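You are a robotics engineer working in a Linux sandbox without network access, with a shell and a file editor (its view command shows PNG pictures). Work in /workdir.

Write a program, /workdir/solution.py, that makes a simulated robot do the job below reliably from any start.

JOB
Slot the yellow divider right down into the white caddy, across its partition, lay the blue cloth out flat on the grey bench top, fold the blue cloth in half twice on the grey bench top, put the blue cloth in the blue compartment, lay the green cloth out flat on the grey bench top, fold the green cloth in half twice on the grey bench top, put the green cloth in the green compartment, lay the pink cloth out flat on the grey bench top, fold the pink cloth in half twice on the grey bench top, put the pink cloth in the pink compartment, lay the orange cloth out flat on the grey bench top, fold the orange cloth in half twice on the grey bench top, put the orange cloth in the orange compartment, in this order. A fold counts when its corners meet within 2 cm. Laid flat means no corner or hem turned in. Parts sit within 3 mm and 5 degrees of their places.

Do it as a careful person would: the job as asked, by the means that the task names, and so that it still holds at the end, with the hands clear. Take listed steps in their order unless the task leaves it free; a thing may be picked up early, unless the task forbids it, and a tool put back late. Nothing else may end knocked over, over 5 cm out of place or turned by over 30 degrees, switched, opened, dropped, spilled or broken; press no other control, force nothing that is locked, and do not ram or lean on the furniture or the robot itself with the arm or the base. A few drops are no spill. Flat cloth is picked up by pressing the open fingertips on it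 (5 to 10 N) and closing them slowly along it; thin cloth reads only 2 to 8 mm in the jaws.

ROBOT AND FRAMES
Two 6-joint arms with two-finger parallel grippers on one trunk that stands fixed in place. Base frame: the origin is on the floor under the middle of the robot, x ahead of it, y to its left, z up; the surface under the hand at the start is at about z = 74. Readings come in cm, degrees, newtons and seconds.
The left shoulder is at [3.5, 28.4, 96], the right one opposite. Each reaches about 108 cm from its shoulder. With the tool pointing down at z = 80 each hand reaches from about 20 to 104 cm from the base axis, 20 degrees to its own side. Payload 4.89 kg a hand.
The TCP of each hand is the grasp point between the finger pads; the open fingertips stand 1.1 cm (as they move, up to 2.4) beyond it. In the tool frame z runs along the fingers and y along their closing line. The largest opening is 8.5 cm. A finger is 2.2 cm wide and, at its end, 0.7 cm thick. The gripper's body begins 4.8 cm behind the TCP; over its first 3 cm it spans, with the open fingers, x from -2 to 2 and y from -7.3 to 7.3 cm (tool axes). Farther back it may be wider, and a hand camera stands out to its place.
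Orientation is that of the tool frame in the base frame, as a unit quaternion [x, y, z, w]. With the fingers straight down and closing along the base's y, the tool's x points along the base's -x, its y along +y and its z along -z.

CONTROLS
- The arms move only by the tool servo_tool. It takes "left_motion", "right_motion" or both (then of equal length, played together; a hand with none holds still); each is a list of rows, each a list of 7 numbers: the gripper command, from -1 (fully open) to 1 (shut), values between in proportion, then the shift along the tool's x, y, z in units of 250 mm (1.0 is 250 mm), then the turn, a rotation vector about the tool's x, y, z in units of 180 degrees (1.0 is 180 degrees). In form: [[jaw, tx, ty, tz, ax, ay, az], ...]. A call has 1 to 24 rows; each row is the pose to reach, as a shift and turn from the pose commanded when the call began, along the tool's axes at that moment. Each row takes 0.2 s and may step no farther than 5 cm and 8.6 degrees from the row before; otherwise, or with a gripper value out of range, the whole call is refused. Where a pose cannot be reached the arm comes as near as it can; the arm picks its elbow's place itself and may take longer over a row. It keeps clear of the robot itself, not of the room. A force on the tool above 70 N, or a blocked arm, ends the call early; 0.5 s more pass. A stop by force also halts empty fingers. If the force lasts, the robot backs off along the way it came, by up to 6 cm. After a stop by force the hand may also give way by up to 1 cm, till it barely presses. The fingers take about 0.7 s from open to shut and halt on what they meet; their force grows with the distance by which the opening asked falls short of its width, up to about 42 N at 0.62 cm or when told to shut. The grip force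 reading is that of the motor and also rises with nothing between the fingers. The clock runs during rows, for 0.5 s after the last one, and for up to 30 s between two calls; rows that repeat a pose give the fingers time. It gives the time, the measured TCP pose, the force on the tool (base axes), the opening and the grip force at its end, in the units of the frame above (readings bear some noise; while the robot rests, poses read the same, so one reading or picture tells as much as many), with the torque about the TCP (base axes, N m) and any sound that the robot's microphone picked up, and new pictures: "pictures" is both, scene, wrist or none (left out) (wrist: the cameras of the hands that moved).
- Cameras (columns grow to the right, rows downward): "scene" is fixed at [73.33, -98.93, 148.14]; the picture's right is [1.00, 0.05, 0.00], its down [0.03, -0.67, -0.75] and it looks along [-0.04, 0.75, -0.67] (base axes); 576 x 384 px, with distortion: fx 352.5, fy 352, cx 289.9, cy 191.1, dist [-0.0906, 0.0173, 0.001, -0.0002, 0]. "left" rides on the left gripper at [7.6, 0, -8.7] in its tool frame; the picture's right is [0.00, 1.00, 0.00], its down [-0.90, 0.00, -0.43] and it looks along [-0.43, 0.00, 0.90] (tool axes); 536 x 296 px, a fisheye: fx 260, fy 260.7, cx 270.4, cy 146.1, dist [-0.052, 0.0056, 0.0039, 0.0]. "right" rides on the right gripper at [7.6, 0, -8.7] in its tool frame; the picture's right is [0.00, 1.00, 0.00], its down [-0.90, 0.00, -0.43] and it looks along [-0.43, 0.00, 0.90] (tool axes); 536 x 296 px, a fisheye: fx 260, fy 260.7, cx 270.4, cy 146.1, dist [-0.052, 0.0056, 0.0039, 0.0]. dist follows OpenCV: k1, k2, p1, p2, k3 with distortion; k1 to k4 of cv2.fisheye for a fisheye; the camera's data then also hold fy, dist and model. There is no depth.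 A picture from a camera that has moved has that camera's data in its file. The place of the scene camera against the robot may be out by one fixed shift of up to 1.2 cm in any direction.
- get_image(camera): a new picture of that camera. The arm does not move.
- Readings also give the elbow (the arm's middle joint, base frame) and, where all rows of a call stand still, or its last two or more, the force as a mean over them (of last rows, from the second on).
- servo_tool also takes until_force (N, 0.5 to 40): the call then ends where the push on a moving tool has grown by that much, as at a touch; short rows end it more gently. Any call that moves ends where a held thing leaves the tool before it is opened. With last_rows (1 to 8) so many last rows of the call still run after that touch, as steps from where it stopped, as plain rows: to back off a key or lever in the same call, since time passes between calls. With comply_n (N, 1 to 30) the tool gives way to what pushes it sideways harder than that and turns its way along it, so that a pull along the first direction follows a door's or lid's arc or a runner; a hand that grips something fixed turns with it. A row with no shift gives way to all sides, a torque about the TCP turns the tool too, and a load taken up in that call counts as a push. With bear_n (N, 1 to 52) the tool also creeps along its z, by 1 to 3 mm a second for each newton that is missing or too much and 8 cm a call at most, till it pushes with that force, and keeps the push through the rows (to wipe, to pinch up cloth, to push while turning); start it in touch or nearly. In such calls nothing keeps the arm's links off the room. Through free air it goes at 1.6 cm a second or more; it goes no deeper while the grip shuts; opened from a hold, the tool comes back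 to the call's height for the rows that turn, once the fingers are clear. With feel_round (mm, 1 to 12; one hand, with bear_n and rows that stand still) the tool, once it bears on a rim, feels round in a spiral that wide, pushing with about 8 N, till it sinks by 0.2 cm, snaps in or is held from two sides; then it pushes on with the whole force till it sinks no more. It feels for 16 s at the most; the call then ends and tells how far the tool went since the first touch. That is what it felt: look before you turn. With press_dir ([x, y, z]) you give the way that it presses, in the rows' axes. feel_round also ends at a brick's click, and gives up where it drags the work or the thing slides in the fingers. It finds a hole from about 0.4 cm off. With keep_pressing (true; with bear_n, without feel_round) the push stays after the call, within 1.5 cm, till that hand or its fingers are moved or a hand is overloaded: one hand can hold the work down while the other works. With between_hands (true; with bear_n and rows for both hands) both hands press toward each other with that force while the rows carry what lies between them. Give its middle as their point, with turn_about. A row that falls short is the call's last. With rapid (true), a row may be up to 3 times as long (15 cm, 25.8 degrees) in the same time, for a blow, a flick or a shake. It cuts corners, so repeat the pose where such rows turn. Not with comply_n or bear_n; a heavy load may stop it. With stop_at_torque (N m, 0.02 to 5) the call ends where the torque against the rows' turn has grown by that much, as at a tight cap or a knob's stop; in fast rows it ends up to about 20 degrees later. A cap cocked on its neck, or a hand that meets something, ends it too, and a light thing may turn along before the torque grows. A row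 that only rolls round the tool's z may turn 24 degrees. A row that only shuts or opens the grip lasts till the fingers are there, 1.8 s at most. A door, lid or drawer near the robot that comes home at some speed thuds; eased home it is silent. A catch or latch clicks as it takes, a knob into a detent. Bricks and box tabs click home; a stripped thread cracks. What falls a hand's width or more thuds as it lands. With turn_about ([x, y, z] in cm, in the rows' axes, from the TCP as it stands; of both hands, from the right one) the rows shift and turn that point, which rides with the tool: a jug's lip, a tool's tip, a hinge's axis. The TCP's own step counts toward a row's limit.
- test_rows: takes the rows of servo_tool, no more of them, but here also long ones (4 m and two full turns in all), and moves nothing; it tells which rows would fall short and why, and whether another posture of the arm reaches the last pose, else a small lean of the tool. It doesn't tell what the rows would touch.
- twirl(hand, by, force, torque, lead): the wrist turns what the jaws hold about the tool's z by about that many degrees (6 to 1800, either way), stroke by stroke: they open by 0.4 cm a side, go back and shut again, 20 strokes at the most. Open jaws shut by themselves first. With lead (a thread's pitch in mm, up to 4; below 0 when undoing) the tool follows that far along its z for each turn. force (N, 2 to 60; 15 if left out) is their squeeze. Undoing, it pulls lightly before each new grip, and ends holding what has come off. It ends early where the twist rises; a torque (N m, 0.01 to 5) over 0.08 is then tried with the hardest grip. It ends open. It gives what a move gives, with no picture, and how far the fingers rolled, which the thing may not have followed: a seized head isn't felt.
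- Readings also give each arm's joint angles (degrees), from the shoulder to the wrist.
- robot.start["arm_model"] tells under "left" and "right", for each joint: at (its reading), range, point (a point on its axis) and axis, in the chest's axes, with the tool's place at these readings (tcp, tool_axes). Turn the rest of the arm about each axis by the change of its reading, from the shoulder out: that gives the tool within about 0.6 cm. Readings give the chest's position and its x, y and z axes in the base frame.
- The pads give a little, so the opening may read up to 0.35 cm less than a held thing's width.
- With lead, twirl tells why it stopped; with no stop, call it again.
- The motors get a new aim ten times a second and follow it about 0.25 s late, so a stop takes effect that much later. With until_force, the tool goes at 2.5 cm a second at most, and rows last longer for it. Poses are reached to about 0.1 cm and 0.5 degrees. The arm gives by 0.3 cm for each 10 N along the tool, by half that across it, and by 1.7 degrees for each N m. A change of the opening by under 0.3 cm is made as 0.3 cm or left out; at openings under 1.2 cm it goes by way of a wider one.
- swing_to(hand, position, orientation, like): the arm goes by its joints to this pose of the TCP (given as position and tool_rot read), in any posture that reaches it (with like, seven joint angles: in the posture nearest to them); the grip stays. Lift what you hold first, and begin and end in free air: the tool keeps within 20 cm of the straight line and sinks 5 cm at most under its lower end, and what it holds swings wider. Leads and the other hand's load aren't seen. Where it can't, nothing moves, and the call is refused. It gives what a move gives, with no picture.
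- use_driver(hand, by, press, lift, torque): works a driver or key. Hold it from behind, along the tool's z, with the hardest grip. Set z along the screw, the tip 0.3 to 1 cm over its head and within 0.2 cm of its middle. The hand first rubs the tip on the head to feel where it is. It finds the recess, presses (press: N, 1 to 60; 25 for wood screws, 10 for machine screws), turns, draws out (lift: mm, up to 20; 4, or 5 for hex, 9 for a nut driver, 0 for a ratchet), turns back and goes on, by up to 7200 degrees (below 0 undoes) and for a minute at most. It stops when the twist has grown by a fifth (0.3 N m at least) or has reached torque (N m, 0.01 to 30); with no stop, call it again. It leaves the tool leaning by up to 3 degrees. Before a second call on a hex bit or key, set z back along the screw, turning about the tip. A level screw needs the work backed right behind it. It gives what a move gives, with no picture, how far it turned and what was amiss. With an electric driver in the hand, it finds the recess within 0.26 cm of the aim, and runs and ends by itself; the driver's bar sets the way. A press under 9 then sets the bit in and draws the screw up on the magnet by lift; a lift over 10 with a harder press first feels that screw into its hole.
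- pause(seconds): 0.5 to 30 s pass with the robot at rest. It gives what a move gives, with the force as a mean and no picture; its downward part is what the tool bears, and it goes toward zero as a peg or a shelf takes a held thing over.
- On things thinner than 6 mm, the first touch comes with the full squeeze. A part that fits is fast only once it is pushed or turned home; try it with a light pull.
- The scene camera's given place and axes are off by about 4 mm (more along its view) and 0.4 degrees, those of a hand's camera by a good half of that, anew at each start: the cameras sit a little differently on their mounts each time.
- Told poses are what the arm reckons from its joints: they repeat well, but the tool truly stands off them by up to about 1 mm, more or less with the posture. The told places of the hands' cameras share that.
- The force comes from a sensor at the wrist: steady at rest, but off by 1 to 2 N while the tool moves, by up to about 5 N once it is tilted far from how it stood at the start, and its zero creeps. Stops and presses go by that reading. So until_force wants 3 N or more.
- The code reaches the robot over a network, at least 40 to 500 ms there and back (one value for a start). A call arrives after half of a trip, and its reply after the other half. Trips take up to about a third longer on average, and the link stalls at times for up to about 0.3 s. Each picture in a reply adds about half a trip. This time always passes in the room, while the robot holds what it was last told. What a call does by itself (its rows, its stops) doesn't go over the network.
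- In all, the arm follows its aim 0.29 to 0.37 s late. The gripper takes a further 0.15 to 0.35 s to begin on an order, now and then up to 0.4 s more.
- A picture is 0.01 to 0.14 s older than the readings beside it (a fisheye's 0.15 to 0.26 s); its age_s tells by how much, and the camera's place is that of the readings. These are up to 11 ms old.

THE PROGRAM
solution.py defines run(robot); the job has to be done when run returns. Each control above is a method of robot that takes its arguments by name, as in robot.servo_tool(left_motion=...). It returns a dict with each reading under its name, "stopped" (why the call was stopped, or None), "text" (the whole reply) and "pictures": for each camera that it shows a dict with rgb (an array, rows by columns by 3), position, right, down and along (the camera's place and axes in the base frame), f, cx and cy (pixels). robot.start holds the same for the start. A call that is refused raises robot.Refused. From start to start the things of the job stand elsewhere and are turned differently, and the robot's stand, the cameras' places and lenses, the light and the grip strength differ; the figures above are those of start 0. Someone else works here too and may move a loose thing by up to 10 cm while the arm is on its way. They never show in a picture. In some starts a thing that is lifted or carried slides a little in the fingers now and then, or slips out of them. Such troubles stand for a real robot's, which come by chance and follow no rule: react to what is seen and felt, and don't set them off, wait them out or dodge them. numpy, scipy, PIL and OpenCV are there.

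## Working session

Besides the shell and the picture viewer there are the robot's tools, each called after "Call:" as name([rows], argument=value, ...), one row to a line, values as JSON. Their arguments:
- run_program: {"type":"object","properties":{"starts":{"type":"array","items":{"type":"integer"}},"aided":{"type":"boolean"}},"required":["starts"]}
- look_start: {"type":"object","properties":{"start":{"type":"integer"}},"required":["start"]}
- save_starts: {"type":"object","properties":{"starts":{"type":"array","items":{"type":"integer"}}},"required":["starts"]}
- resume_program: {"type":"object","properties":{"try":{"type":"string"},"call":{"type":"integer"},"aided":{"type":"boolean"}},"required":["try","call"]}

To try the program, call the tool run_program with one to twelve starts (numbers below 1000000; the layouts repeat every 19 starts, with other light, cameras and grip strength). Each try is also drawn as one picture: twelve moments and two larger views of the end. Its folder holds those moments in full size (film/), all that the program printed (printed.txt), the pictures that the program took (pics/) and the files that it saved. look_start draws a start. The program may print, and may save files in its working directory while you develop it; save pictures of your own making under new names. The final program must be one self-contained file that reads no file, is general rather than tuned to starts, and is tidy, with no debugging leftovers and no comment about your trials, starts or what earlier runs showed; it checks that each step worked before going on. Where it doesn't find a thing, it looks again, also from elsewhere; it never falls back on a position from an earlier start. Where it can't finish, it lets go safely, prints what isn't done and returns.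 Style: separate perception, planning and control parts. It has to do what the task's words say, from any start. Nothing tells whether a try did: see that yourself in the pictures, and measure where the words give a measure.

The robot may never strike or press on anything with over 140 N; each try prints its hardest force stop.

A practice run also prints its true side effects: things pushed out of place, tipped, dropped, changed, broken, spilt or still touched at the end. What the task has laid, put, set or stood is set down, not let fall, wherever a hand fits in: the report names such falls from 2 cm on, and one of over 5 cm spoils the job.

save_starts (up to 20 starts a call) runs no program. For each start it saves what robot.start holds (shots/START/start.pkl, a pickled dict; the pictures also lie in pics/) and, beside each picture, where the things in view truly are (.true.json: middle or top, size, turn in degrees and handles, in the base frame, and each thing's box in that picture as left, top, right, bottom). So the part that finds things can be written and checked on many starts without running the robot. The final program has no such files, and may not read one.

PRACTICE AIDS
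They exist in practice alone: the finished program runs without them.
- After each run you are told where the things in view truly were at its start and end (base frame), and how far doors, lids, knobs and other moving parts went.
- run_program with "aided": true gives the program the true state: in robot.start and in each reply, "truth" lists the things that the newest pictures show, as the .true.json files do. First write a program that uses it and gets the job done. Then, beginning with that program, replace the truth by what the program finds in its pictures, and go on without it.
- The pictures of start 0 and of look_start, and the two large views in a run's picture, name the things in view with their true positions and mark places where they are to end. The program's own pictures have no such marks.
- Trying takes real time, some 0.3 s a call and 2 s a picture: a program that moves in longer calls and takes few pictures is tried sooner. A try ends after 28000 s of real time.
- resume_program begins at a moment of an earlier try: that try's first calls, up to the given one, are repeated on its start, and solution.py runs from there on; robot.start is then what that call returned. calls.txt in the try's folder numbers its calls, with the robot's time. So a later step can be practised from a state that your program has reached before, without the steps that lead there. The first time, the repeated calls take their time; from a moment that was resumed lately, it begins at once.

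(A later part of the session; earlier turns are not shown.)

```bash
cd /workdir; cat src/p0_head.py src/p3_plan.py src/p4_clothplan.py
```

```text
"""Slots the divider into the caddy, then lays out, folds and puts away four cloths.

Parts: geometry, perception, planning, control and the job itself. Units: cm, degrees, newtons.
"""
import contextlib
import itertools
from dataclasses import dataclass, replace
from functools import cached_property

import cv2
import numpy as np
from scipy import ndimage
from scipy.optimize import least_squares
from scipy.spatial.transform import Rotation

HANDS = ("left", "right")
SIDE = {"left": 1.0, "right": -1.0}
OTHER = {"left": "right", "right": "left"}
CLOTHS = ("blue", "green", "pink", "orange")

NOMINAL_BENCH_Z = 74.0
FULL_OPENING = 8.5
LEAST_OPENING = 1.4  # the fingers reach narrower openings only by a slow detour
FINGERTIP = 2.4  # how far the shut fingertips stand beyond the TCP

# The caddy in its own frame, whose x runs along the divider's slot.
CADDY_SIDE, CADDY_HEIGHT, CADDY_FLOOR = 34.0, 4.0, 0.45
LABEL_SIDE = 13.0
LABELS = {"blue": (-8.4, 8.4), "green": (-8.4, -8.4), "pink": (8.4, 8.4), "orange": (8.4, -8.4)}
DIVIDER_SIZE = np.array([33.0, 0.4, 5.2])
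STAND_SIZE = (22.0, 5.0)
CLOTH_SIDE = 25.5


class Trouble(Exception):
    """A step did not go as planned."""


# ======================================================================================
# Geometry
# ======================================================================================

def turn(axis, degrees):
    return Rotation.from_euler(axis, degrees, degrees=True).as_matrix()


def norm(v):
    return np.linalg.norm(v, axis=-1)


def unit(v):
    v = np.asarray(v, float)
    return v / (norm(v)[..., None] + 1e-12)


def heading(v):
    return float(np.degrees(np.arctan2(v[1], v[0])))


def direction(degrees):
    return np.array([np.cos(np.radians(degrees)), np.sin(np.radians(degrees))])


def leftward(v):
    return np.stack([-v[..., 1], v[..., 0]], -1)


def cross(a, b):
    return a[..., 0] * b[..., 1] - a[..., 1] * b[..., 0]


def wrap(angle, period=360.0, about=0.0):
    return (angle - about + period / 2) % period - period / 2 + about


def at_height(xy, z):
    xy = np.asarray(xy, float)[..., :2]
    return np.concatenate([xy, np.full(xy.shape[:-1] + (1,), z)], -1)


def rectangle(centre, yaw, length, width):
    """The corners of a rectangle, anticlockwise."""
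    u = direction(yaw)
    signs = np.array([[1, 1], [-1, 1], [-1, -1], [1, -1]]) / 2
    return np.asarray(centre)[:2] + (signs * [length, width]) @ np.array([u, leftward(u)])


def along_sides(polygon, count):
    """So many evenly spaced points on each side of a polygon."""
    return np.vstack(np.linspace(polygon, np.roll(polygon, -1, 0), count, endpoint=False))


# ======================================================================================
# Planning
# ======================================================================================

CAMERA_IN_TOOL = np.array([7.6, 0.0, -8.7])
FINGERTIP_HALF_SIZE = np.array([1.1, 0.7])
FINGER_RISE = 1.3  # how far the fingertips draw back as they open


@dataclass(frozen=True)
class Pose:
    """A pose of a hand. At yaw 0 and lean 0 the fingers point down and close along the base's y;
    a positive lean swings them away from the hand's camera."""
    position: np.ndarray
    yaw: float = 0.0
    lean: float = 0.0
    opening: float = FULL_OPENING
    roll: float = 0.0

    @property
    def axes(self):
        return turn("ZYX", [self.yaw, -self.lean, self.roll]) @ np.diag([-1.0, 1.0, -1.0])

    @property
    def xy(self):
        return self.position[:2]

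    @property
    def tips(self):
        return self.position + (FINGERTIP - FINGER_RISE * (self.opening / FULL_OPENING) ** 2) * self.axes[:, 2]

    def but(self, **changes):
        return replace(self, **changes)

    def at(self, xy=None, z=None):
        return self.but(position=at_height(self.xy if xy is None else xy, self.position[2] if z is None else z))

    def raised(self, by):
        return self.at(z=self.position[2] + by)

    def toward(self, other, share):
        return Pose(*(a + share * (b - a) for a, b in zip(vars(self).values(), vars(other).values())))


def touching(xy, z, yaw, opening=0.0, tilt=(0.0, 0.0)):
    """The pose that has the fingertips over a place and their lowest edge at a height.

    'tilt' points the way that the wrist leans; its length is the angle.
    """
    pose = Pose(at_height(xy, z), yaw, -direction(yaw) @ tilt, opening, -leftward(direction(yaw)) @ tilt)
    edge = abs(pose.axes[2, :2]) @ (FINGERTIP_HALF_SIZE + [0, opening / 2])
    return pose.but(position=2 * pose.position - pose.tips).raised(edge)


def viewpoint(xy, z, yaw=0.0, lean=-14.0):
    """The pose that puts the hand's camera over a place, which then shows clear of the fingers."""
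    pose = Pose(at_height(xy, z), yaw, lean)
    return pose.but(position=pose.position - pose.axes @ CAMERA_IN_TOOL)


class Reach:
    """A simple model of the two arms: what they reach and how near they come to each other."""

    def __init__(self, start):
        self.bench_z = NOMINAL_BENCH_Z
        self.base = {}
        for hand in HANDS:
            model = start["arm_model"][hand]
            joints = np.array(model["point"]) + start["chest position"]
            tcp = np.array(model["tcp"]) + start["chest position"]
            sideways = np.array(model["axis"][1])
            in_plane = joints - np.outer(joints @ sideways, sideways)
            self.base[hand] = joints[0]
            self.length = norm(in_plane[3] - in_plane[1]) + norm(in_plane[4] - in_plane[3])
            self.offset = abs((joints[5] - joints[0]) @ sideways)
            self.hand_length = abs((joints[5] - tcp) @ model["axis"][6])
            self.wrist_length = abs((joints[6] - joints[5]) @ model["axis"][5])

    def wrist(self, pose):
        return pose.position - self.hand_length * pose.axes[:, 2]

    def bearing(self, hand, xy):
        """The heading of the arm's plane; the hand can turn nearly half a turn either way from it."""
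        ray = np.asarray(xy)[:2] - self.base[hand][:2]
        return heading(ray) + SIDE[hand] * np.degrees(np.arcsin(min(1.0, self.offset / norm(ray))))

    def spare(self, hand, pose):
        """How much of the arm's length is left over in this pose."""
        ray = self.wrist(pose) - self.base[hand]
        forward = np.sqrt(max(norm(ray[:2]) ** 2 - self.offset ** 2, 0.0)) - self.wrist_length
        return self.length - np.hypot(forward, ray[2])

    def reaches(self, hand, pose):
        wrist = self.wrist(pose)
        return (wrist[0] > self.base[hand][0] + 16.5 and self.spare(hand, pose) > 2.5
                and abs(pose.yaw - self.bearing(hand, wrist)) < 165)

    def allows(self, *stages):
        return all(all(self.reaches(*item) for item in poses.items()) and self.gap(self.with_rests(poses)) > 1.5
                   for poses in stages)

    def passes(self, first, last):
        """Whether the arms keep clear of each other on the straight way between two pairs of poses."""
        least = min(3.3, self.gap(first), max(self.gap(last), 1.5)) - 0.3
        return all(self.gap({hand: first[hand].toward(last[hand], share) for hand in HANDS}) > least
                   for share in np.linspace(0.1, 1, 10))

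    def drawn_in(self, hand, pose):
        """The pose, moved toward the arm's base as far as it takes to reach it with ease."""
        for _ in range(60):
            if self.spare(hand, pose) > 4:
                break
            pose = pose.at(pose.xy + unit(self.base[hand][:2] - pose.xy))
        return pose

    def balls(self, hand, pose):
        """Middles and radii of balls that cover the hand, its camera, the wrist and the forearm."""
        wrist = self.wrist(pose)
        forward = at_height(direction(self.bearing(hand, wrist)), 0)
        outward = SIDE[hand] * at_height(leftward(forward), 0)
        bend = wrist - self.wrist_length * forward
        spread = 2.0 + pose.opening / 3
        in_tool = [(0, pose.opening / 2, 0), (0, -pose.opening / 2, 0), (0, spread, -6), (0, -spread, -6),
                   CAMERA_IN_TOOL, (0, 0, -12), (0, 0, -18)]
        on_arm = [wrist, (wrist + bend) / 2, bend, bend + 6 * outward]
        on_arm += [bend + self.offset * outward - back * forward for back in (0, 8, 16)]
        middles = np.vstack([pose.position + np.array(in_tool) @ pose.axes.T, on_arm])
        return middles, np.array([2.0, 2.0, 2.8, 2.8, 3.2, 4.8, 4.8] + [5.0] * len(on_arm))

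    def gap(self, poses):
        """The least distance between the two arms."""
        (a, radii_a), (b, radii_b) = (self.balls(hand, poses[hand]) for hand in HANDS)
        return float((norm(a[:, None] - b) - radii_a[:, None] - radii_b).min())

    def rest(self, hand, yaw=0.0):
        """A pose out of the way of the other hand and of its camera."""
        return Pose(at_height(self.base[hand][:2] + [40.0, SIDE[hand] * 8.0], self.bench_z + 30),
                    float(np.clip(yaw, -120, 120)))

    def with_rests(self, poses, now=None):
        return {hand: poses.get(hand) or self.rest(hand, now[hand].yaw if now else 0.0) for hand in HANDS}

    def route(self, now, goals):
        """The stages that take the hands to goals, over the things on the bench and round each other."""
        goals = self.with_rests(goals, now)
        clear = self.bench_z + FINGERTIP + 7
        first, last = ({hand: pose.at(z=max(pose.position[2], clear)) for hand, pose in poses.items()}
                       for poses in (now, goals))
        ways = [[]] + [[{**first, hand: last[hand]}] for hand in HANDS]
        for hand in HANDS:
            aside = self.rest(hand, first[hand].yaw)
            ways.append([{**first, hand: aside}, {**last, hand: aside}])
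        apart = [self.with_rests({}, poses) for poses in (first, last)]
        via = next((via for via in ways if all(map(self.passes, [first] + via, via + [last]))), apart)
        stages = [first]
        for stage in (*via, last):
            midway = {hand: stages[-1][hand].toward(stage[hand], 0.5) for hand in HANDS}
            if min(self.spare(*item) for item in midway.items()) < 2.5:
                stages.append({hand: self.drawn_in(hand, pose) for hand, pose in midway.items()})
            stages.append(stage)
        return stages + [goals]

    def lookout(self, hand, xy, z, yaw):
        """The pose, turned as little as may be from a yaw, from which a hand looks down on a place."""
        wished = [viewpoint(xy, z, angle) for angle in range(-120, 121, 30)]
        options = [(self.drawn_in(hand, pose), pose) for pose in wished]
        return min(((norm(pose.xy - wish.xy) + abs(pose.yaw - yaw) / 30, pose) for pose, wish in options
                    if self.allows({hand: pose})), key=lambda option: option[0], default=(np.inf, None))


# ---- handling the divider --------------------------------------------------------------

DIVIDER_GRIP = np.array([-1.9, 0.0, 2.3])  # beside the middle, so that the fingers clear the partition


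def divider_grip(divider, opening=0.0):
    return Pose(divider.to_base(DIVIDER_GRIP), divider.yaw, -divider.dip, opening)


def divider_seat(caddy):
    return Placed(caddy.to_base([0, 0, DIVIDER_SIZE[2] / 2]), wrap(caddy.yaw, 180))


def slotting(seat):
    """The hand's poses that work the divider in, weaving so that it finds its way: first the far end into its slot,
    then the near end, then the notch over the partition."""
    rim = CADDY_HEIGHT - CADDY_FLOOR
    along, across, about_end = np.array([[1, 0, 0, 0, 0], [0, 1, 0, 0, 0], [0, 0.5, 0, -np.degrees(1 / DIVIDER_SIZE[0]), 0]])

    def weave(first, last, way, swings):
        return [(x, 0, z, 0, dip) + swing * way for (x, z, dip), swing in zip(np.linspace(first, last, len(swings)), swings)]

    points = [(-0.3, 0, rim + 1.8, 0, 3.5),
              *weave((-0.3, rim + 1.05, 3.5), (-0.3, rim + 0.4, 3.5), across, [0.25, -0.25] * 3),
              *weave((-0.15, rim + 0.2, 3.5), (0.5, rim - 0.8, 3.5), across, [0.25, -0.25] * 3 + [0.17, -0.12, 0.07, 0]),
              *weave((0.5, rim - 0.8, 3), (0.65, rim - 0.8, -0.3), about_end, 0.6 * np.sin(np.linspace(0, 4 * np.pi, 33))),
              *weave((0.3, rim / 2 + 0.15, 0), (0.3, rim / 2 - 0.6, 0), along, [0.3, -0.3] * 3 + [0]), (0.3, 0, -0.4, 0, 0)]
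    return [divider_grip(Placed(seat.to_base(point[:3]), seat.yaw + point[3], point[4])) for point in points]


# ---- handling cloth --------------------------------------------------------------------

IN_JAWS = 1.7  # how much of a pinched cloth is drawn up between the fingers
HEM = 2.3  # how far from its edge a cloth is pinched
FOLDED_DROP = 10.3  # how far a twice folded cloth hangs below the fingertips


@dataclass(frozen=True)
class Track:
    """A straight way over a surface for one hand, or for two side by side."""
    origin: np.ndarray
    way: np.ndarray
    yaws: dict
    sense: float = 0.0  # 1 where the left hand keeps to the left of the way, -1 where the right one does
    span: float = 0.0
    splay: float = 0.0  # how far two hands lean away from each other

    def at(self, along, height, tilt=0.0, opening=0.0):
        """The hands' poses at a point of the track; with a positive tilt the wrists go ahead."""
        poses = {}
        for hand, yaw in self.yaws.items():
            outward = self.sense * SIDE[hand] * leftward(self.way)
            xy = self.origin[:2] + along * self.way + outward * self.span / 2
            poses[hand] = touching(xy, self.origin[2] + height, yaw, opening, tilt * self.way + self.splay * outward)
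        return poses

    def moved(self, middle, by, ahead):
        """The track turned by an angle, with its origin so far ahead of a place."""
        way = direction(heading(self.way) + by)
        return replace(self, origin=middle + ahead * at_height(way, 0), way=way,
                       yaws={hand: yaw + by for hand, yaw in self.yaws.items()})

    def spanning(self, span):
        return replace(self, span=span, splay=float(np.clip(2 * (19 - span), 0, 16)))


@dataclass(frozen=True)
class Laying:
    """How a cloth is taken up, hung from the hands and laid down along a track, up to the track's origin."""
    grips: dict
    track: Track
    free: float  # how far the cloth hangs below the fingertips
    drag: float  # how far its end is drawn over the surface
    tilt: float
    height: float = 0.3

    def turned(self, way):
        """How a direction in the cloth lies once the cloth has been laid down."""
        hand, grip = next(iter(self.grips.items()))
        return direction(heading(way) + self.track.yaws[hand] - grip.yaw)

    def hanging(self, clearance=2.5):
        return self.track.at(-self.free - self.drag - 2, self.free + clearance)

    def ascent(self, reach):
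        lifts = [{hand: pose.raised(share * (self.free + 1.5)).but(opening=0.0) for hand, pose in self.grips.items()}
                 for share in (1, 0.75, 0.5, 0.25)]
        return [next(filter(reach.allows, lifts), lifts[-1]), self.hanging()]

    def descent(self):
        at, free = self.track.at, self.free
        return [at(-free - self.drag, free), at(-free - self.drag / 2, free - 1.5), at(-free, free - 3),
                at(-1.5, 3, self.tilt), at(0, self.height, self.tilt)]

    def retreat(self, opening):
        return self.track.at(0.3 + self.tilt / 12, self.height + 3.6 - self.tilt / 16, self.tilt, opening)

    def landmarks(self, reach):
        return [self.grips, *self.ascent(reach), self.descent()[-1], self.retreat(2.4)]

    def suits(self, reach):
        stages = [reach.with_rests(stage) for stage in self.landmarks(reach)]
        return reach.allows(*stages) and reach.passes(*stages[1:3])


@dataclass(frozen=True)
class Stowing(Laying):
    """A laying that begins with a clamp on a folded cloth's crease and leads over the caddy's walls."""
    crease: Track = None

    def ascent(self, reach):
        clearance = DIVIDER_SIZE[2] + 3
        return [self.crease.at(-4, self.free), self.crease.at(-4, self.free + clearance), self.hanging(clearance)]

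    def descent(self):
        return [self.hanging(), *super().descent()]


@dataclass(frozen=True)
class Stroking:
    """How each hand turns out a piece of hem: one finger holds the cloth at a track's origin, the other pushes on."""
    tracks: list

    def at(self, height, tilt, opening):
        return {hand: pose for track in self.tracks
                for hand, pose in track.at(0.6 * (opening - 1.5), height, tilt, opening).items()}

    def approach(self):
        return [self.at(1.2, 0, 1.5), self.at(0.7, -3.5, 1.5), self.at(0.2, -3.5, 1.5)]

    def push(self):
        return [self.at(0.2, -3.5, opening) for opening in (1.5, *np.linspace(1.5, FULL_OPENING, 10), FULL_OPENING)]

    def landmarks(self, reach):
        return [self.at(7, 0, 1.5), self.at(0, 0, 1.5), self.at(0, 0, FULL_OPENING)]

    def suits(self, reach):
        return reach.allows(*self.landmarks(reach))


def in_order(options):
    return [plan for _, plan in sorted(options, key=lambda option: option[0])]


def work_spot(room, reach):
    """The place with the most room for the flat cloth where both hands can work on it."""
    xy, cell = room.bench.xy, room.bench.CELL
    steps = np.arange(-20, 20.1, cell)
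    margin = np.maximum(abs(steps)[:, None], abs(steps)) - CLOTH_SIDE / 2
    crowding = cv2.filter2D(room.hindrance, -1, np.float32(np.exp(-np.maximum(margin - 1, 0) / 2)))
    cost = crowding * cell ** 2 + 0.04 * norm(xy - [55, 0]) ** 2
    near = norm(xy - [55, 0]) < 30
    for spot in at_height(xy[near][np.argsort(cost[near])[::5]], reach.bench_z):
        track = Track(spot, direction(0), {"left": -90, "right": 90}, 1, 20)
        if reach.allows(track.at(CLOTH_SIDE / 2 + 6, CLOTH_SIDE)):
            return spot
    raise Trouble("there is no room on the bench")


def place_aside(spot, room):
    """A free place behind the work spot."""
    return min((spot + [23, shift, 0] for shift in range(-15, 26, 5)),
               key=lambda place: room.crowding(rectangle(place, 0, 22, 22)))


def bite(corner, forward, z):
    """Where to pinch beside a corner so as to hold one of its sides level, the way that side runs, and the way in."""
    side = corner.ahead if forward else corner.behind
    inward = leftward(side) if forward else -leftward(side)
    other = corner.behind if forward else corner.ahead
    narrowing = np.clip(HEM * (other @ side) / max(other @ inward, 0.3), -0.5, 2.0)
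    return at_height(corner.tip + (2.8 + narrowing) * side + HEM * inward, z), side, inward


def two_hand_spreads(bites, spot, reach, room):
    """The ways to spread a cloth by the hem between two bites, the easiest first."""
    free = CLOTH_SIDE - HEM - IN_JAWS
    options = []
    for sense, flips, lean in itertools.product((1, -1), ((0, 0), (0, 1), (1, 0)), (0, 10, 18)):
        held = dict(zip(HANDS, bites[::sense]))
        chord = held["right"][0] - held["left"][0]
        swing = wrap(heading(chord) + 90)
        yaws = {hand: SIDE[hand] * (180 * flip - 90) for hand, flip in zip(HANDS, flips)}
        track = Track(spot, np.array([sense, 0.0]), yaws, sense).spanning(np.clip(norm(chord) - 1.5, 9, 19))
        grips = {}
        for hand, (place, side, _) in held.items():
            yaw = yaws[hand] + swing + wrap(heading(side) - heading(SIDE[hand] * chord))
            grips[hand] = touching(place, place[2], yaw, 3.6, -lean * direction(yaw) * (direction(yaw) @ side))
        if abs(swing) < 125 and reach.allows(grips):
            cost = abs(swing) + 60 * sum(flips) + 2 * lean + 15 * sense - 8 * min(reach.gap(grips), 5)
            options += [(cost - 3 * tilt - 8 * drag + 10 * shift,
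                         Laying(grips, track.moved(spot + [shift, 0, 0], 0, free - CLOTH_SIDE / 2), free, drag, tilt))
                        for tilt, drag, shift in itertools.product((40, 25, 10), (7, 4), (0, 3))]
    return in_order(options)


def one_hand_spreads(bites, spot, reach, room):
    """The ways to hang a cloth from one of some bites and lay it down again, the easiest first."""
    half = CLOTH_SIDE / np.sqrt(2)
    free = 2 * half - HEM - IN_JAWS - 1
    beds = [(spot + [0, shift, 0], bearing) for bearing in (-115, -90, -65, 65, 90, 115) for shift in (-5, 0, 5, 10)]
    costs = [room.crowding(rectangle(middle, bearing, 2 * half + 12, 20)) + norm(middle - spot) + abs(abs(bearing) - 90) / 6
             for middle, bearing in beds]
    options = []
    for hand, (place, side, inward), lean, facing in itertools.product(HANDS, bites, (0, 15, -15), (1, -1)):
        yaw = wrap(heading(facing * side), about=reach.bearing(hand, place))
        grips = {hand: touching(place, place[2], yaw, 3.6, lean * direction(yaw))}
        if reach.allows(grips, {hand: grips[hand].raised(7)}):
            for cost, (middle, bearing) in zip(costs, beds):
                by = wrap(yaw + bearing - heading(inward), about=reach.bearing(hand, middle)) - yaw
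                track = Track(middle, inward, {hand: yaw}).moved(middle, by, free - half)
                options.append((cost + abs(by) / 15 + abs(lean), Laying(grips, track, free, 4, 30)))
    return in_order(options)


def pair_promise(cloth, first, second, laid):
    """How likely two corners, anticlockwise in this order, are the two ends of a hem that isn't turned in."""
    chord = second.tip - first.tip
    run = (second.place - first.place) % cloth.perimeter
    bends = [abs(wrap(heading(way) - heading(chord))) for way in (first.ahead, -second.behind)]
    doubt = ((max(norm(chord) - CLOTH_SIDE - 0.5, 0) / 1.5) ** 2 + (max(run - CLOTH_SIDE - 1, 0) / 7) ** 2
             + (max(CLOTH_SIDE - 3 - run, 0) / 3.5) ** 2 + (max(max(bends) - 45, 0) / 30) ** 2)
    if cloth.opened > 0.72:
        doubt += 2 * np.clip(CLOTH_SIDE - 0.8 - norm(chord), 0, 2) + 2 * (1 - cross(unit(chord), laid))
    return np.sqrt(first.promise * second.promise) * (np.exp(-doubt / 2) + 0.02) * (13 < norm(chord) < 33)


def spreads(cloth, spot, reach, room, shunned, laid, most_hands):
    """The ways to open a cloth out, the most promising first.

    They keep off the shunned places. 'laid' is the way that the cloth was last laid down, or zero.
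    """
    hull = cv2.convexHull(np.float32(cloth.outline))[:, 0]
    corners, lifted = [], laid.any()
    for corner in cloth.corners():
        promise = corner.promise + (0.15 if lifted else 0.02) * corner.pointed * (depth_inside(hull, corner.tip) < 1)
        promise *= 0.2 ** sum(norm(corner.tip - place) < 5 for place in shunned)
        corners.append(replace(corner, promise=promise / (1 + room.crowding(rectangle(corner.tip, 0, 5, 5)) / 4)))
    choices = [(-corner.promise * (0.03 if lifted else 0.2) * min(norm(corner.tip - cloth.middle) / 14, 1.2),
                (one_hand_spreads, corner, corner)) for corner in corners]
    if most_hands == 2:
        choices += [(-pair_promise(cloth, *pair, laid), (two_hand_spreads, *pair))
                    for pair in itertools.permutations(corners, 2)]
    for planner, first, second in in_order(choice for choice in choices if choice[0] < 0):
        bites = bite(first, True, reach.bench_z), bite(second, False, reach.bench_z)
        if all(room.fingers_fit(place) for place, _, _ in bites):
            plans = (plan for plan in planner(bites, spot, reach, room) if plan.suits(reach))
            yield from itertools.compress(plans, (rank in (0, 1, 3, 6, 10, 15) for rank in range(16)))


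def hems_to_stroke(cloth, laid, stroked):
    """The near and the far hem, as far as they are worth stroking out; the one that was held last comes first."""
    options = []
    for hem in cloth.hems():
        times = sum(hem.outward @ way > 0.7 for way in stroked)
        need = max(hem.nicks + hem.short * (1 if hem.outward @ laid > 0 else 0.7))
        if abs(hem.outward[0]) > 0.7 and times < 2 and len(stroked) < 3 and (need > 0.6 or not stroked):
            options.append((0.5 * times - need if stroked else -hem.outward @ laid, hem))
    return in_order(options)


def strokings(hem, z):
    """The ways to stroke out both ends of a hem; where a corner is missing, the stroke turns toward it."""
    for share in (1, 0):
        tracks = []
        for hand, k in zip(HANDS, np.argsort(-hem.ends[:, 1])):
            inward = unit(hem.ends[1 - k] - hem.ends[k])
            fan = share * np.clip((hem.nicks[k] - 0.4) / (hem.short[k] + 0.5), 0, 0.8)
            way = unit(hem.outward - fan * inward)
            back = np.clip(hem.short[k] + 2 * hem.nicks[k] + 1 + fan, 4.6 + fan, 9)
            origin = hem.ends[k] + 2.1 * (1 - fan) * inward - back * way
            tracks.append(Track(at_height(origin, z), way, {hand: wrap(heading(way) + 90, 180, -90 * SIDE[hand])}))
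        yield Stroking(tracks)


def midlines(frame, z, inset):
    """The tracks that put both hands on a midline of a frame, with their cameras outward."""
    middles = (frame + np.roll(frame, -1, 0)) / 2 - frame.mean(0)
    for to_left, sense in itertools.product(middles, (1, -1)):
        swing = wrap(heading(to_left) - 90)
        if abs(swing) < 100:
            yield Track(at_height(frame.mean(0), z), -sense * leftward(unit(to_left)),
                        {hand: swing - 90 * SIDE[hand] for hand in HANDS}, sense, 2 * (norm(to_left) - inset)), swing


def first_folds(cloth, spot, room, laid):
    """The ways to lift the flat cloth by its midline and lay it down doubled, turned to suit the second fold.

    The half that ends up underneath loses length in the bend, so the pinch lies a little behind the midline.
    """
    free = CLOTH_SIDE / 2 - IN_JAWS
    options = []
    for (line, swing), across, tilt, shift in itertools.product(
            midlines(cloth.frame, spot[2], 1.9), (-75, -60, -45, 45, 60, 75), (35, 20, 5), (0, -5, 5)):
        middle = spot + [0, shift, 0]
        track = line.moved(middle, across - swing, free + 0.7 - CLOTH_SIDE / 4)
        bed = rectangle(middle[:2] - 2 * track.way, heading(track.way), 22, CLOTH_SIDE + 4)
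        cost = (abs(swing) + abs(across - swing) / 4 + abs(abs(across) - 65) - 2 * tilt + 60 * (line.way @ laid)
                + abs(shift) + room.crowding(bed))
        options.append((cost, Laying(line.at(-0.3, 0, 0, 3.4), track, free, 8, tilt, 1.6)))
    return in_order(options)


def second_folds(cloth, spot):
    """The ways to lift the doubled cloth by its short midline and lay it down doubled again."""
    options = []
    for (line, swing), splay in itertools.product(midlines(cloth.frame, spot[2], 2.1), (6, 9, 12, 16, 20)):
        if line.span < CLOTH_SIDE / 2:
            line = replace(line, splay=splay)
            track = line.moved(spot, -swing, FOLDED_DROP + 0.7 - CLOTH_SIDE / 4)
            cost = 5 * splay + abs(swing) + 5 * line.sense * np.sign(spot[0] - 48)
            options.append((cost, Laying(line.at(0, 0.3, 0, 5.3), track, FOLDED_DROP, 8, 0, 0.7)))
    return in_order(options)


def stowings(cloth, laid, open_corner, goal, reach):
    """The ways to take a folded cloth by its crease, which lies the way it was laid, and lay it down about a goal."""
    middles = (cloth.frame + np.roll(cloth.frame, -1, 0)) / 2
    rear, front = middles[np.argmin(middles @ laid)], middles[np.argmax(middles @ laid)]
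    way = unit(front - rear)
    place = at_height(rear + FOLDED_DROP * way, reach.bench_z)
    options = []
    for hand, quarter, side in itertools.product(HANDS, (90, -90), (0, 90, 180, 270)):
        yaw = wrap(heading(way) + quarter, about=reach.bearing(hand, place))
        crease = Track(place, way, {hand: yaw})
        by = wrap(goal.yaw + side + quarter, about=reach.bearing(hand, goal.position)) - yaw
        aside = leftward(direction(heading(way) + by)) * cross(way, open_corner)
        track = crease.moved(goal.position + at_height(aside, 0), by, FOLDED_DROP - 6)
        options.append((abs(by) + abs(yaw) / 4 + norm(goal.position - reach.base[hand]),
                        Stowing(crease.at(2, 0.2, 5, 4.5), track, FOLDED_DROP, 4.5, 0, 1.0, crease)))
    return in_order(options)
```

```bash
cd /workdir; cat src/p5_control.py src/p6_hands.py src/p7_job.py
```

```text
# ======================================================================================
# Control
# ======================================================================================

class Arms:
    """Moves the hands through poses of the base frame, and takes pictures."""

    MOST_ROWS = 24

    def __init__(self, robot):
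        self.robot = robot
        self.reply = robot.start
        self.opening = {hand: self.width(hand) if self.width(hand) > 1.0 else 0.0 for hand in HANDS}
        self.tint = {}
        self.mount_error = {}

    def width(self, hand):
        return min(self.reply[f"{hand}_gripper_width"], FULL_OPENING)

    def pose(self, hand):
        axes = Rotation.from_quat(self.reply[f"{hand}_tool_rot"]).as_matrix()
        yaw, pitch, roll = Rotation.from_matrix(axes @ np.diag([-1.0, 1.0, -1.0])).as_euler("ZYX", degrees=True)
        joints = self.reply[f"{hand}_joint angles"]
        yaw = wrap(yaw, about=SIDE[hand] * (joints[-1] - joints[0]))
        return Pose(np.array(self.reply[f"{hand}_position"], float), yaw, -pitch, self.opening[hand], roll)

    def poses(self, hands=HANDS):
        return {hand: self.pose(hand) for hand in hands}

    def view_of(self, camera, picture):
        if camera not in self.tint:
            self.tint[camera] = View.tint_of(picture)
        return View(picture, self.tint[camera], self.mount_error.get(camera))

    def look(self, camera):
        return self.view_of(camera, self.robot.get_image(camera=camera)["pictures"][camera])

    def jaw_command(self, opening):
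        return 1 - 2 * np.clip(opening, LEAST_OPENING, FULL_OPENING) / FULL_OPENING if opening > 0.01 else 1.0

    def rows(self, paths):
        """The controls' arguments for equally long lists of poses, one row for each."""
        motions = {}
        for hand, now in self.poses(paths).items():
            rows, turned = motions.setdefault(f"{hand}_motion", []), np.zeros(3)
            for pose in paths[hand]:
                short = Rotation.from_matrix(now.axes.T @ pose.axes).as_rotvec() / np.pi
                long = short - 2 * unit(short)
                turned = short if norm(short - turned) <= norm(long - turned) else long
                shift = now.axes.T @ (pose.position - now.position) / 25.0
                rows.append(np.r_[self.jaw_command(pose.opening), shift, turned].tolist())
        return motions

    def paths(self, stages, step, step_turn=8.0):
        """Divides the straight ways between stages into rows. Each stage gives poses for the same hands."""
        paths = {hand: [pose] for hand, pose in self.poses(stages[0]).items()}
        for stage in stages:
            legs = {hand: (paths[hand][-1], stage[hand]) for hand in paths}
            count = int(np.ceil(max(max(norm(b.position - a.position) / step, 1,
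                                        np.hypot(abs(b.yaw - a.yaw) + abs(b.roll - a.roll), b.lean - a.lean) / step_turn)
                                    for a, b in legs.values())))
            for hand, (a, b) in legs.items():
                paths[hand] += [a.toward(b, (row + 1) / count) for row in range(count)]
        return {hand: path[1:] for hand, path in paths.items()}

    def can_follow(self, stages):
        """Asks the robot whether the arms would get through the stages."""
        paths = {hand: path[:self.MOST_ROWS] for hand, path in self.paths(stages, 100, 120).items()}
        try:
            reply = self.robot.test_rows(**self.rows(paths))
        except self.robot.Refused:
            return True
        return not any(f"{hand} hand would fall short" in reply for hand in HANDS)

    def play(self, paths, **options):
        """Plays equally long lists of poses. Gives why it stopped, or None."""
        try:
            self.reply = self.robot.servo_tool(**self.rows(paths), **options)
        except self.robot.Refused as refusal:
            raise Trouble(f"a move was refused ({refusal})") from refusal
        for hand, path in paths.items():
            self.opening[hand] = path[-1].opening
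        return self.reply["stopped"]

    def move(self, stages, step=4.5, **options):
        """Moves hands together along straight lines through stages. Gives why it stopped, or None."""
        paths = self.paths(stages, step)
        while any(paths.values()):
            part = {hand: path[:self.MOST_ROWS] for hand, path in paths.items()}
            stopped, done = self.play(part, **options), self.MOST_ROWS
            if stopped and "left the tool" in stopped and all(self.opening[hand] > 0 for hand in part):
                done = int(np.argmin(sum(norm([pose.position for pose in path] - self.pose(hand).position)
                                         for hand, path in part.items())))
            elif stopped:
                return stopped
            elif "bear_n" not in options and not self.arrive({hand: path[-1] for hand, path in part.items()}, step):
                return "a hand fell short of its goal"
            paths = {hand: path[done:] for hand, path in paths.items()}
        return None

    def is_at(self, hand, goal):
        now = self.pose(hand)
        return norm(now.position - goal.position) < 1.0 and abs(now.yaw - goal.yaw) + abs(now.lean - goal.lean) < 5

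    def arrive(self, goals, step):
        """Whether the hands are at their goals, or get there at a second go."""
        if not all(self.is_at(*item) for item in goals.items()):
            self.play({hand: path[:self.MOST_ROWS] for hand, path in self.paths([goals] * 2, step).items()})
        return all(self.is_at(*item) for item in goals.items())

    def follow(self, stages, **options):
        """A move that has to reach its end."""
        stopped = self.move(stages, **options)
        if stopped:
            raise Trouble(stopped)

    def shut(self, hands, rows=3, **options):
        """Shuts the fingers in even steps, with the hands at rest."""
        return self.play({hand: [now.but(opening=width) for width in
                                 (*np.linspace(now.opening, LEAST_OPENING, rows), 0.0, 0.0)]
                          for hand, now in self.poses(hands).items()}, **options)

    def open(self, hands, opening):
        self.play({hand: [now.but(opening=opening)] * 2 for hand, now in self.poses(hands).items()})


class Hands:
    """What the hands do over the bench."""

    def __init__(self, arms, reach):
        self.arms, self.reach = arms, reach

    def route(self, *stages):
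        """The way to the first of some stages and on through the others; a hand that has no part in them rests."""
        now = self.arms.poses()
        route = self.reach.route(now, stages[0]) + [self.reach.with_rests(stage, now) for stage in stages[1:]]
        moving = [hand for hand in HANDS
                  if hand in stages[0] or not all(self.arms.is_at(hand, stage[hand]) for stage in route)]
        return [{hand: stage[hand] for hand in moving} for stage in route]

    def travel(self, *stages):
        self.arms.follow(self.route(*stages))

    def choose(self, plans):
        """The first of some plans that the arms can carry out."""
        for plan in itertools.islice((plan for plan in plans if plan.suits(self.reach)), 40):
            if self.arms.can_follow(self.route(*plan.landmarks(self.reach))):
                return plan
        raise Trouble("the arms cannot get at it")

    def lifts(self, hands, *heights):
        return [{hand: now.raised(height) for hand, now in self.arms.poses(hands).items()} for height in heights]

    def holding(self, least=0.02):
        return [hand for hand in HANDS if self.arms.opening[hand] == 0 and self.arms.width(hand) > least]

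    def check_hold(self, hands, least=0.02):
        if len(self.holding(least)) < len(hands):
            raise Trouble("the fingers hold nothing")

    def feel(self, hand, point, yaw, above=1.2, press=4):
        """Presses the shut fingertips on a surface at about a point. Gives the surface's height."""
        pose = touching(point, point[2], yaw)
        self.travel({hand: pose.raised(above)})
        self.arms.move([{hand: pose.raised(-1.0)}], step=0.25, until_force=press)
        self.arms.move(self.lifts([hand], 0, 0, 0), bear_n=press)
        return self.arms.pose(hand).tips[2]

    # ---- the divider ----

    def take(self, hand, grip):
        self.arms.follow([{hand: grip}], step=0.5, until_force=8)
        self.arms.shut([hand])
        self.check_hold([hand])

    def carry(self, hand, goal):
        """Lifts what a hand holds straight up to a goal's height, and takes it there."""
        self.arms.follow([{hand: self.arms.pose(hand).at(z=goal.position[2])}, {hand: goal}, {hand: goal}], step=2)
        self.check_hold([hand])

    def slot(self, hand, seat):
        """Works the held divider down toward its seat. Gives how far above it the divider has stopped."""
        self.arms.move([{hand: pose} for pose in slotting(seat)], step=0.3, until_force=18)
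        self.check_hold([hand])
        return self.arms.pose(hand).position[2] - divider_grip(seat).position[2]

    def put_back(self, hand, grip):
        self.carry(hand, grip.raised(7))
        self.arms.move([{hand: grip}], step=0.4, until_force=8)

    # ---- cloth ----

    def pinch(self, poses):
        """Presses the open fingertips on cloth, shuts them along it and lifts a little."""
        self.travel(*({hand: pose.raised(height) for hand, pose in poses.items()} for height in (0.9, 0.4, 0.18)))
        self.arms.shut(poses, rows=int(1.4 * max(pose.opening for pose in poses.values()) + 0.6), bear_n=7)
        self.arms.move(self.lifts(poses, 0.25, 0.3, 0.35, 0.5, 3))
        self.check_hold(poses, 0.12)

    def lay(self, plan, opening=2.4):
        """Lays the hanging cloth down and lets go of it."""
        self.check_hold(plan.grips)
        self.arms.follow(plan.descent(), step=2.7)
        self.arms.open(plan.grips, opening)
        self.arms.move([plan.retreat(opening)], step=2)

    def spread(self, plan):
        """Lifts a cloth till it hangs free, and lays it down along the plan's track."""
        self.pinch(plan.grips)
        self.arms.follow(plan.ascent(self.reach), step=4)
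        self.lay(self.stretch(plan) if len(plan.grips) == 2 else plan, 1.5)

    def stretch(self, plan):
        """Draws the hands apart till the cloth between them is just taut. Gives the plan for that span."""
        widest = replace(plan, track=plan.track.spanning(1.3 * CLOTH_SIDE))
        self.arms.move([widest.hanging()], step=0.2, until_force=3)
        left, right = self.arms.poses().values()
        return replace(plan, track=plan.track.spanning(norm(left.tips - right.tips) - 0.4))

    def stroke(self, plan):
        self.travel(*plan.approach())
        self.arms.follow(plan.push(), bear_n=5)

    def fold(self, plan):
        self.pinch(plan.grips)
        self.arms.follow(plan.ascent(self.reach), step=2.7)
        self.lay(plan)

    def clamp(self, crease):
        """Takes a folded cloth by its crease: one finger stands on the cloth, the other scrapes the crease up to it.

        Jaws that stay wide hold a hollow loop, which the inner layers would slide out of; they grip again, tilted.
        """
        self.travel(*(crease.at(2.25, height, 5, 4.5) for height in (1.5, 0.6, 0.2)))
        openings = 4.5, 4.5, *np.linspace(4.5, LEAST_OPENING, 7)
        self.arms.move([crease.at(opening / 2, 0.2, 5, opening) for opening in openings], bear_n=5)
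        for tilt, next_tilt in ((5, 32), (32, -25), (-25, 15), (15, None)):
            self.arms.move([crease.at(0.3, 0.2, tilt)] * 3)
            self.arms.move([crease.at(0.3, 0.4, tilt), crease.at(0, 1.5, tilt)])
            if next_tilt is None or not self.holding(0.62):
                break
            self.arms.move([crease.at(0.3, 0.3, tilt)])
            self.arms.open(crease.yaws, 2.4)
            self.arms.move([crease.at(0.3, 0.25, next_tilt, opening) for opening in (2.4, 1.9, LEAST_OPENING)])
        self.check_hold(crease.yaws, 0.12)

    def let_go(self, spot):
        """Opens and clears the hands. A cloth that hangs from them is first laid down about a spot."""
        held = self.arms.poses(self.holding())
        if any(pose.tips[2] > spot[2] + 5 for pose in held.values()):
            shift = spot - np.mean([pose.tips for pose in held.values()], 0)
            stages = [{hand: self.reach.drawn_in(hand, pose.but(position=pose.position + by)) for hand, pose in held.items()}
                      for by in (at_height(shift, 0) - [7, 0, 0], shift + [7, 0, 2])]
            self.arms.move(self.route(*stages), step=2.7)
        self.arms.open(HANDS, 3.0)
        self.arms.move([{hand: self.reach.drawn_in(hand, now.raised(8)) for hand, now in self.arms.poses().items()}])


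class Lookout:
    """Takes the hands' cameras to where they are needed, and keeps what they have shown."""

    def __init__(self, hands):
        self.hands, self.arms, self.reach = hands, hands.arms, hands.reach
        self.bench = BenchMap()
        self.caddy = None
        self.bare_labels = set(CLOTHS)
        self.hand = "right"  # the leading hand, which is the one on the caddy's side

    @property
    def z(self):
        return self.reach.bench_z

    def look_from(self, hand, pose):
        pose = self.reach.drawn_in(hand, pose)
        self.arms.move(self.hands.route({hand: pose}, {hand: pose}))
        return self.arms.look(hand)

    def look_down(self, xy, height):
        """Takes a picture from over a place, with the leading hand where it can get there."""
        options = {hand: self.reach.lookout(hand, xy, self.z + height, self.arms.pose(hand).yaw) for hand in HANDS}
        hand = min(HANDS, key=lambda hand: options[hand][0] + 5 * (hand != self.hand))
        view = self.look_from(hand, options[hand][1] or self.reach.rest(hand))
        if self.caddy:
            self.bench.update(view, self.z)
        return view

    def search(self, name, spot, first_views):
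        """Gives what 'spot' finds in the first picture that shows it, looking over the whole bench if need be."""
        further = (self.look_down(xy, 50) for xy in ((60, -40), (75, -15), (45, -15), (45, 25), (75, 25)))
        for view in itertools.chain(first_views, further):
            found = spot(view)
            if found:
                return found, view
        raise Trouble(f"the {name} is nowhere to be seen")

    def note_caddy(self, caddy):
        self.caddy = caddy
        self.bench.solids["caddy"] = rectangle(caddy.position, caddy.yaw, CADDY_SIDE + 2, CADDY_SIDE + 2)

    def see_caddy(self):
        caddy, view = self.search("caddy", lambda view: spot_caddy(view, self.z),
                                  [self.look_down(self.caddy.position[:2], 42)])
        if self.bare_labels:
            self.note_caddy(measure_caddy([view], caddy, self.bare_labels)[0])
        elif norm(caddy.position - self.caddy.position) > 1.5:
            self.note_caddy(caddy)
        return view

    def survey(self):
        """Finds the caddy, and from it the bench's height and the true place of the leading hand's camera."""
        self.note_caddy(self.search("caddy", lambda view: spot_caddy(view, self.z), [self.arms.look("scene")])[0])
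        self.hand = min(HANDS, key=lambda hand: norm(self.caddy.position - self.reach.base[hand]))
        views, side = [self.see_caddy()], SIDE[self.hand]
        for inward, height, yaw, lean in ((8, 32, 90, -22), (0, 20, 0, -18), (-4, 30, -90, -22), (34, 30, -90, 8)):
            place = self.caddy.position[:2] - [0, side * inward]
            views.append(self.look_from(self.hand, viewpoint(place, self.z + height, -side * yaw, lean)))
        caddy, _ = measure_caddy(views, self.caddy, calibrate=True, height_leeway=5)
        floor = self.hands.feel(self.hand, caddy.to_base([*LABELS["blue"], 0]), 0.0)
        caddy, self.arms.mount_error[self.hand] = measure_caddy(
            views, Placed(at_height(caddy.position, floor), caddy.yaw), calibrate=True)
        self.note_caddy(caddy)
        self.reach.bench_z = floor - CADDY_FLOOR
        return views

    def see_divider(self):
        """Measures the caddy, and the divider in its stand."""
        views = self.survey()
        divider, _ = self.search("upright divider", lambda view: spot_divider(view, self.z + 5.8), views)
        divider = measure_divider(views, replace(divider, yaw=wrap(divider.yaw, 180)))
        self.bench.solids["stand"] = rectangle(divider.position, divider.yaw, *STAND_SIZE)
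        return divider

    def see_cloth(self, colour, height, thickness, near=None):
        """Looks at a cloth, from elsewhere if need be, till its whole outline shows. None if it isn't on the bench."""
        elsewhere = [(55, 0), (75, 25), (75, -25), (50, 35)]
        cloth = None
        for _ in range(7):
            near = self.bench.place_of(colour) if near is None else near
            if near is None and not elsewhere:
                break
            near = elsewhere.pop(0) if near is None else near
            cloth = find_cloth(self.look_down(near, height), colour, self.z + thickness, near, self.bench.solids["caddy"])
            if cloth and cloth.whole:
                break
            near, height = cloth and cloth.middle, min(height + 5, 55)
        return cloth


# ======================================================================================
# The job
# ======================================================================================

class Step:
    def __init__(self, lookout):
        self.lookout, self.hands, self.arms, self.reach = lookout, lookout.hands, lookout.arms, lookout.reach


class DividerStep(Step):
    """Takes the divider from its stand and slots it into the caddy."""

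    name = "slotting the divider into the caddy"

    def do(self):
        divider = None
        for _ in range(5):
            try:
                self.carry_in(divider or self.lookout.see_divider())
            except Trouble as trouble:
                print(f"The divider needs another go: {trouble}.")
            divider = self.feel_in_slot() if self.lookout.caddy else None
            if divider and abs(divider_seat(self.lookout.caddy).to_own(divider.to_base(DIVIDER_ENDS))[:, 2]).max() < 0.3:
                return
        raise Trouble("the divider would not go home")

    def holds(self, view):
        return divider_in_place(view, divider_seat(self.lookout.caddy))

    def carry_in(self, divider):
        """Carries the divider into its slot, or back to where it stood if it doesn't go in."""
        hand, caddy = self.lookout.hand, self.lookout.caddy
        if not divider_in_place(self.lookout.look_from(hand, divider_grip(divider, 3.0).raised(4)), divider):
            raise Trouble("it has been moved")
        try:
            self.hands.take(hand, divider_grip(divider, 3.0))
            self.hands.carry(hand, slotting(divider_seat(caddy))[0])
            view = self.arms.look(hand)
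            if sum(label_in_place(view, caddy, colour) for colour in CLOTHS) < 2:
                raise Trouble("the caddy has been moved")
            if self.hands.slot(hand, divider_seat(caddy)) > 0.6:
                raise Trouble("it has not found its slot")
        except Trouble:
            if self.hands.holding():
                self.hands.put_back(hand, divider_grip(divider))
            raise
        finally:
            self.arms.open([hand], 3.0)

    def feel_in_slot(self):
        """The divider's pose, from a press on either end, if it stands in its slot. Otherwise None."""
        if not self.holds(self.lookout.see_caddy()):
            return None
        hand, seat = self.lookout.hand, divider_seat(self.lookout.caddy)
        tops = seat.to_base(DIVIDER_ENDS + [0, 0, DIVIDER_SIZE[2] / 2])
        near, far = (self.hands.feel(hand, top, seat.yaw - 90 * SIDE[hand], CADDY_HEIGHT + 0.5) - top[2] for top in tops)
        return Placed(seat.to_base([0, 0, (near + far) / 2]), seat.yaw, heading([norm(tops[1] - tops[0]), near - far]))


class ClothStep(Step):
    """Lays a cloth out, folds it twice and puts it away. Where a part of that turns out badly, it starts afresh."""

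    MOST_ATTEMPTS, MOST_MOVES = 7, 45
    PATIENCE = 4  # after so many fruitless spreads with two hands the cloth is hung from one corner

    def __init__(self, lookout, colour):
        super().__init__(lookout)
        self.colour = colour
        self.name = f"laying out, folding and putting away the {colour} cloth"
        self.moves = iter(range(self.MOST_MOVES))
        self.patience = self.PATIENCE
        self.clearings = 3  # how often another cloth may yet be laid aside
        self.leeway = 0.0  # how much of the checks' safety margin is given up
        self.near = None  # where the cloth was last laid down
        self.laid = np.zeros(2)  # the way that it was laid down
        self.shunned = []  # the places where pinching it is of no use
        self.stroked = []  # the hems that have been stroked out since

    def do(self):
        for attempt in range(self.MOST_ATTEMPTS):
            self.leeway = 0.07 * attempt
            try:
                return self.stow(*self.fold_again(self.fold(self.lay_flat())))
            except Trouble as trouble:
                self.recover(trouble)
        raise Trouble(f"the {self.colour} cloth went wrong time after time")

    def holds(self, view):
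        return label_covered(view, self.lookout.caddy, self.colour)

    def recover(self, trouble):
        print(f"The {self.colour} cloth needs another go: {trouble}.")
        self.hands.let_go(self.spot())

    def room(self):
        return Room(self.lookout.bench, self.colour)

    def spot(self):
        return work_spot(self.room(), self.reach)

    def note_laid(self, spot, plan):
        self.lookout.bench.forget(self.colour)
        self.near, self.laid, self.shunned, self.stroked = spot[:2], plan.track.way, [], []

    def see(self, height, thickness):
        cloth = self.lookout.see_cloth(self.colour, height, thickness, self.near)
        if cloth is None:
            raise Trouble("it is not on the bench")
        return cloth

    # ---- laying out ----

    def lay_flat(self):
        """Spreads and smooths the cloth till nothing is turned in. Gives the flat cloth."""
        limit = -0.05
        for _ in self.moves:
            try:
                cloth = self.lookout.see_cloth(self.colour, 38 if self.near is None else 48, 0.15, self.near)
                if cloth is None:
                    self.take_out()
                    continue
                if cloth.opened > 0.8 or cloth.opened > 0.66 and cloth.dent() < 2.5:
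                    limit, self.patience = min(limit + 0.04, 0.4), self.PATIENCE
                    if cloth.unevenness() > (limit if self.stroked else -0.25) and self.stroke(cloth):
                        continue
                    if cloth.unevenness() <= limit:
                        return cloth
                if not self.make_room():
                    self.spread(cloth, self.spot())
            except Trouble as trouble:
                self.recover(trouble)
        raise Trouble("it would not lie flat")

    def spread(self, cloth, spot):
        most_hands = 2 if self.patience > 0 else 1
        plan = self.hands.choose(spreads(cloth, spot, self.reach, self.room(), self.shunned, self.laid, most_hands))
        try:
            self.hands.spread(plan)
        except Trouble:
            missed = [hand for hand in plan.grips if hand not in self.hands.holding(0.12)]
            self.shunned += [plan.grips[hand].xy for hand in missed or plan.grips]
            raise
        self.patience = self.patience - 1 if len(plan.grips) == 2 else self.PATIENCE
        self.note_laid(spot, plan)

    def stroke(self, cloth):
        """Strokes out the hem that needs it most. Gives whether there was one to be tried."""
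        hems = hems_to_stroke(cloth, self.laid, self.stroked)
        if hems:
            self.stroked.append(hems[0].outward)
            self.hands.stroke(self.hands.choose(strokings(hems[0], self.reach.bench_z)))
        return bool(hems)

    def make_room(self):
        """Lays another cloth aside if it lies where this one is to be laid out. Gives whether there was one."""
        spot = self.spot()
        others = set(self.lookout.bench.cloths_in(rectangle(spot, 0, CLOTH_SIDE, CLOTH_SIDE))) - {self.colour}
        if not others or self.clearings == 0:
            return False
        self.clearings -= 1
        other = ClothStep(self.lookout, min(others))
        cloth, room = other.see(42, 0.15), other.room()
        plan = self.hands.choose(spreads(cloth, spot, self.reach, room, [], other.laid, 1))
        self.hands.pinch(plan.grips)
        self.arms.follow(plan.ascent(self.reach)[:1], step=4)
        self.hands.let_go(place_aside(spot, room))
        self.lookout.look_down(spot[:2] + [15, 0], 48)
        return True

    def take_out(self):
        """Takes the cloth out of the caddy and lays it on the bench."""
        view, spot = self.lookout.see_caddy(), self.spot()
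        caddy = self.lookout.caddy
        for place in places_in_caddy(view, caddy, self.colour):
            if all(norm(place[:2] - tried) > 2 for tried in self.shunned):
                self.shunned.append(place[:2])
                bites = [(place, direction(caddy.yaw + by), direction(caddy.yaw + by + 90)) for by in (0, 90)]
                plan = self.hands.choose(one_hand_spreads(bites, spot, self.reach, self.room()))
                self.hands.spread(plan)
                self.lookout.bare_labels.add(self.colour)
                return self.note_laid(spot, plan)
        raise Trouble("it is nowhere to be seen")

    # ---- folding and putting away ----

    def fold(self, flat):
        spot = self.spot()
        plan = self.hands.choose(first_folds(flat, spot, self.room(), self.laid))
        self.hands.fold(plan)
        self.note_laid(spot, plan)
        cloth = self.see(42, 0.4)
        self.shunned = [corner for corner in cloth.frame if (corner - cloth.middle) @ self.laid > 0]
        if cloth.first_fold_error(self.laid) > self.leeway:
            raise Trouble("the corners of the first fold don't meet")
        return cloth

    def fold_again(self, doubled):
        """Gives the folded cloth and the direction of the corner where its four own corners lie."""
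        spot = self.spot()
        plan = self.hands.choose(second_folds(doubled, spot))
        self.hands.fold(plan)
        open_corner = -unit(plan.turned(self.laid) + plan.track.way)
        self.note_laid(spot, plan)
        cloth = self.see(30, 0.7)
        self.shunned = [corner for corner in cloth.frame if unit(corner - cloth.middle) @ open_corner < 0.7]
        self.patience = 0
        if cloth.second_fold_error(open_corner) > self.leeway:
            raise Trouble("the corners of the second fold don't meet")
        return cloth, open_corner

    def stow(self, cloth, open_corner):
        caddy = self.lookout.caddy
        goal = Placed(caddy.to_base([*LABELS[self.colour], 0]), caddy.yaw)
        plan = self.hands.choose(stowings(cloth, self.laid, open_corner, goal, self.reach))
        self.hands.clamp(plan.crease)
        self.arms.follow(plan.ascent(self.reach), step=2.7)
        if not label_in_place(self.arms.look(*plan.grips), caddy, self.colour):
            self.hands.let_go(self.spot())
            self.lookout.see_caddy()
            raise Trouble("the caddy has been moved")
        self.hands.lay(plan)
        self.lookout.bench.forget(self.colour)
        self.lookout.bare_labels.discard(self.colour)
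        view = self.lookout.look_down(goal.position[:2], 30)
        if stowing_error(view, caddy, self.colour, plan.turned(open_corner)) > 2 * self.leeway:
            self.take_out()
            raise Trouble("it did not stay folded in its compartment")


def run(robot):
    lookout = Lookout(Hands(Arms(robot), Reach(robot.start)))
    steps = [DividerStep(lookout)] + [ClothStep(lookout, colour) for colour in CLOTHS]
    done = []
    try:
        for step in steps:
            step.do()
            done.append(step)
        view = lookout.see_caddy()
        done = [step for step in steps if step.holds(view)]
    except Trouble as trouble:
        print(f"Giving up: {trouble}.")
    with contextlib.suppress(Trouble):
        lookout.hands.travel(lookout.reach.with_rests({}, lookout.arms.poses()))
    undone = [step.name for step in steps if step not in done]
    print("Not done: " + "; ".join(undone) + "." if undone else "The job is done.")
```

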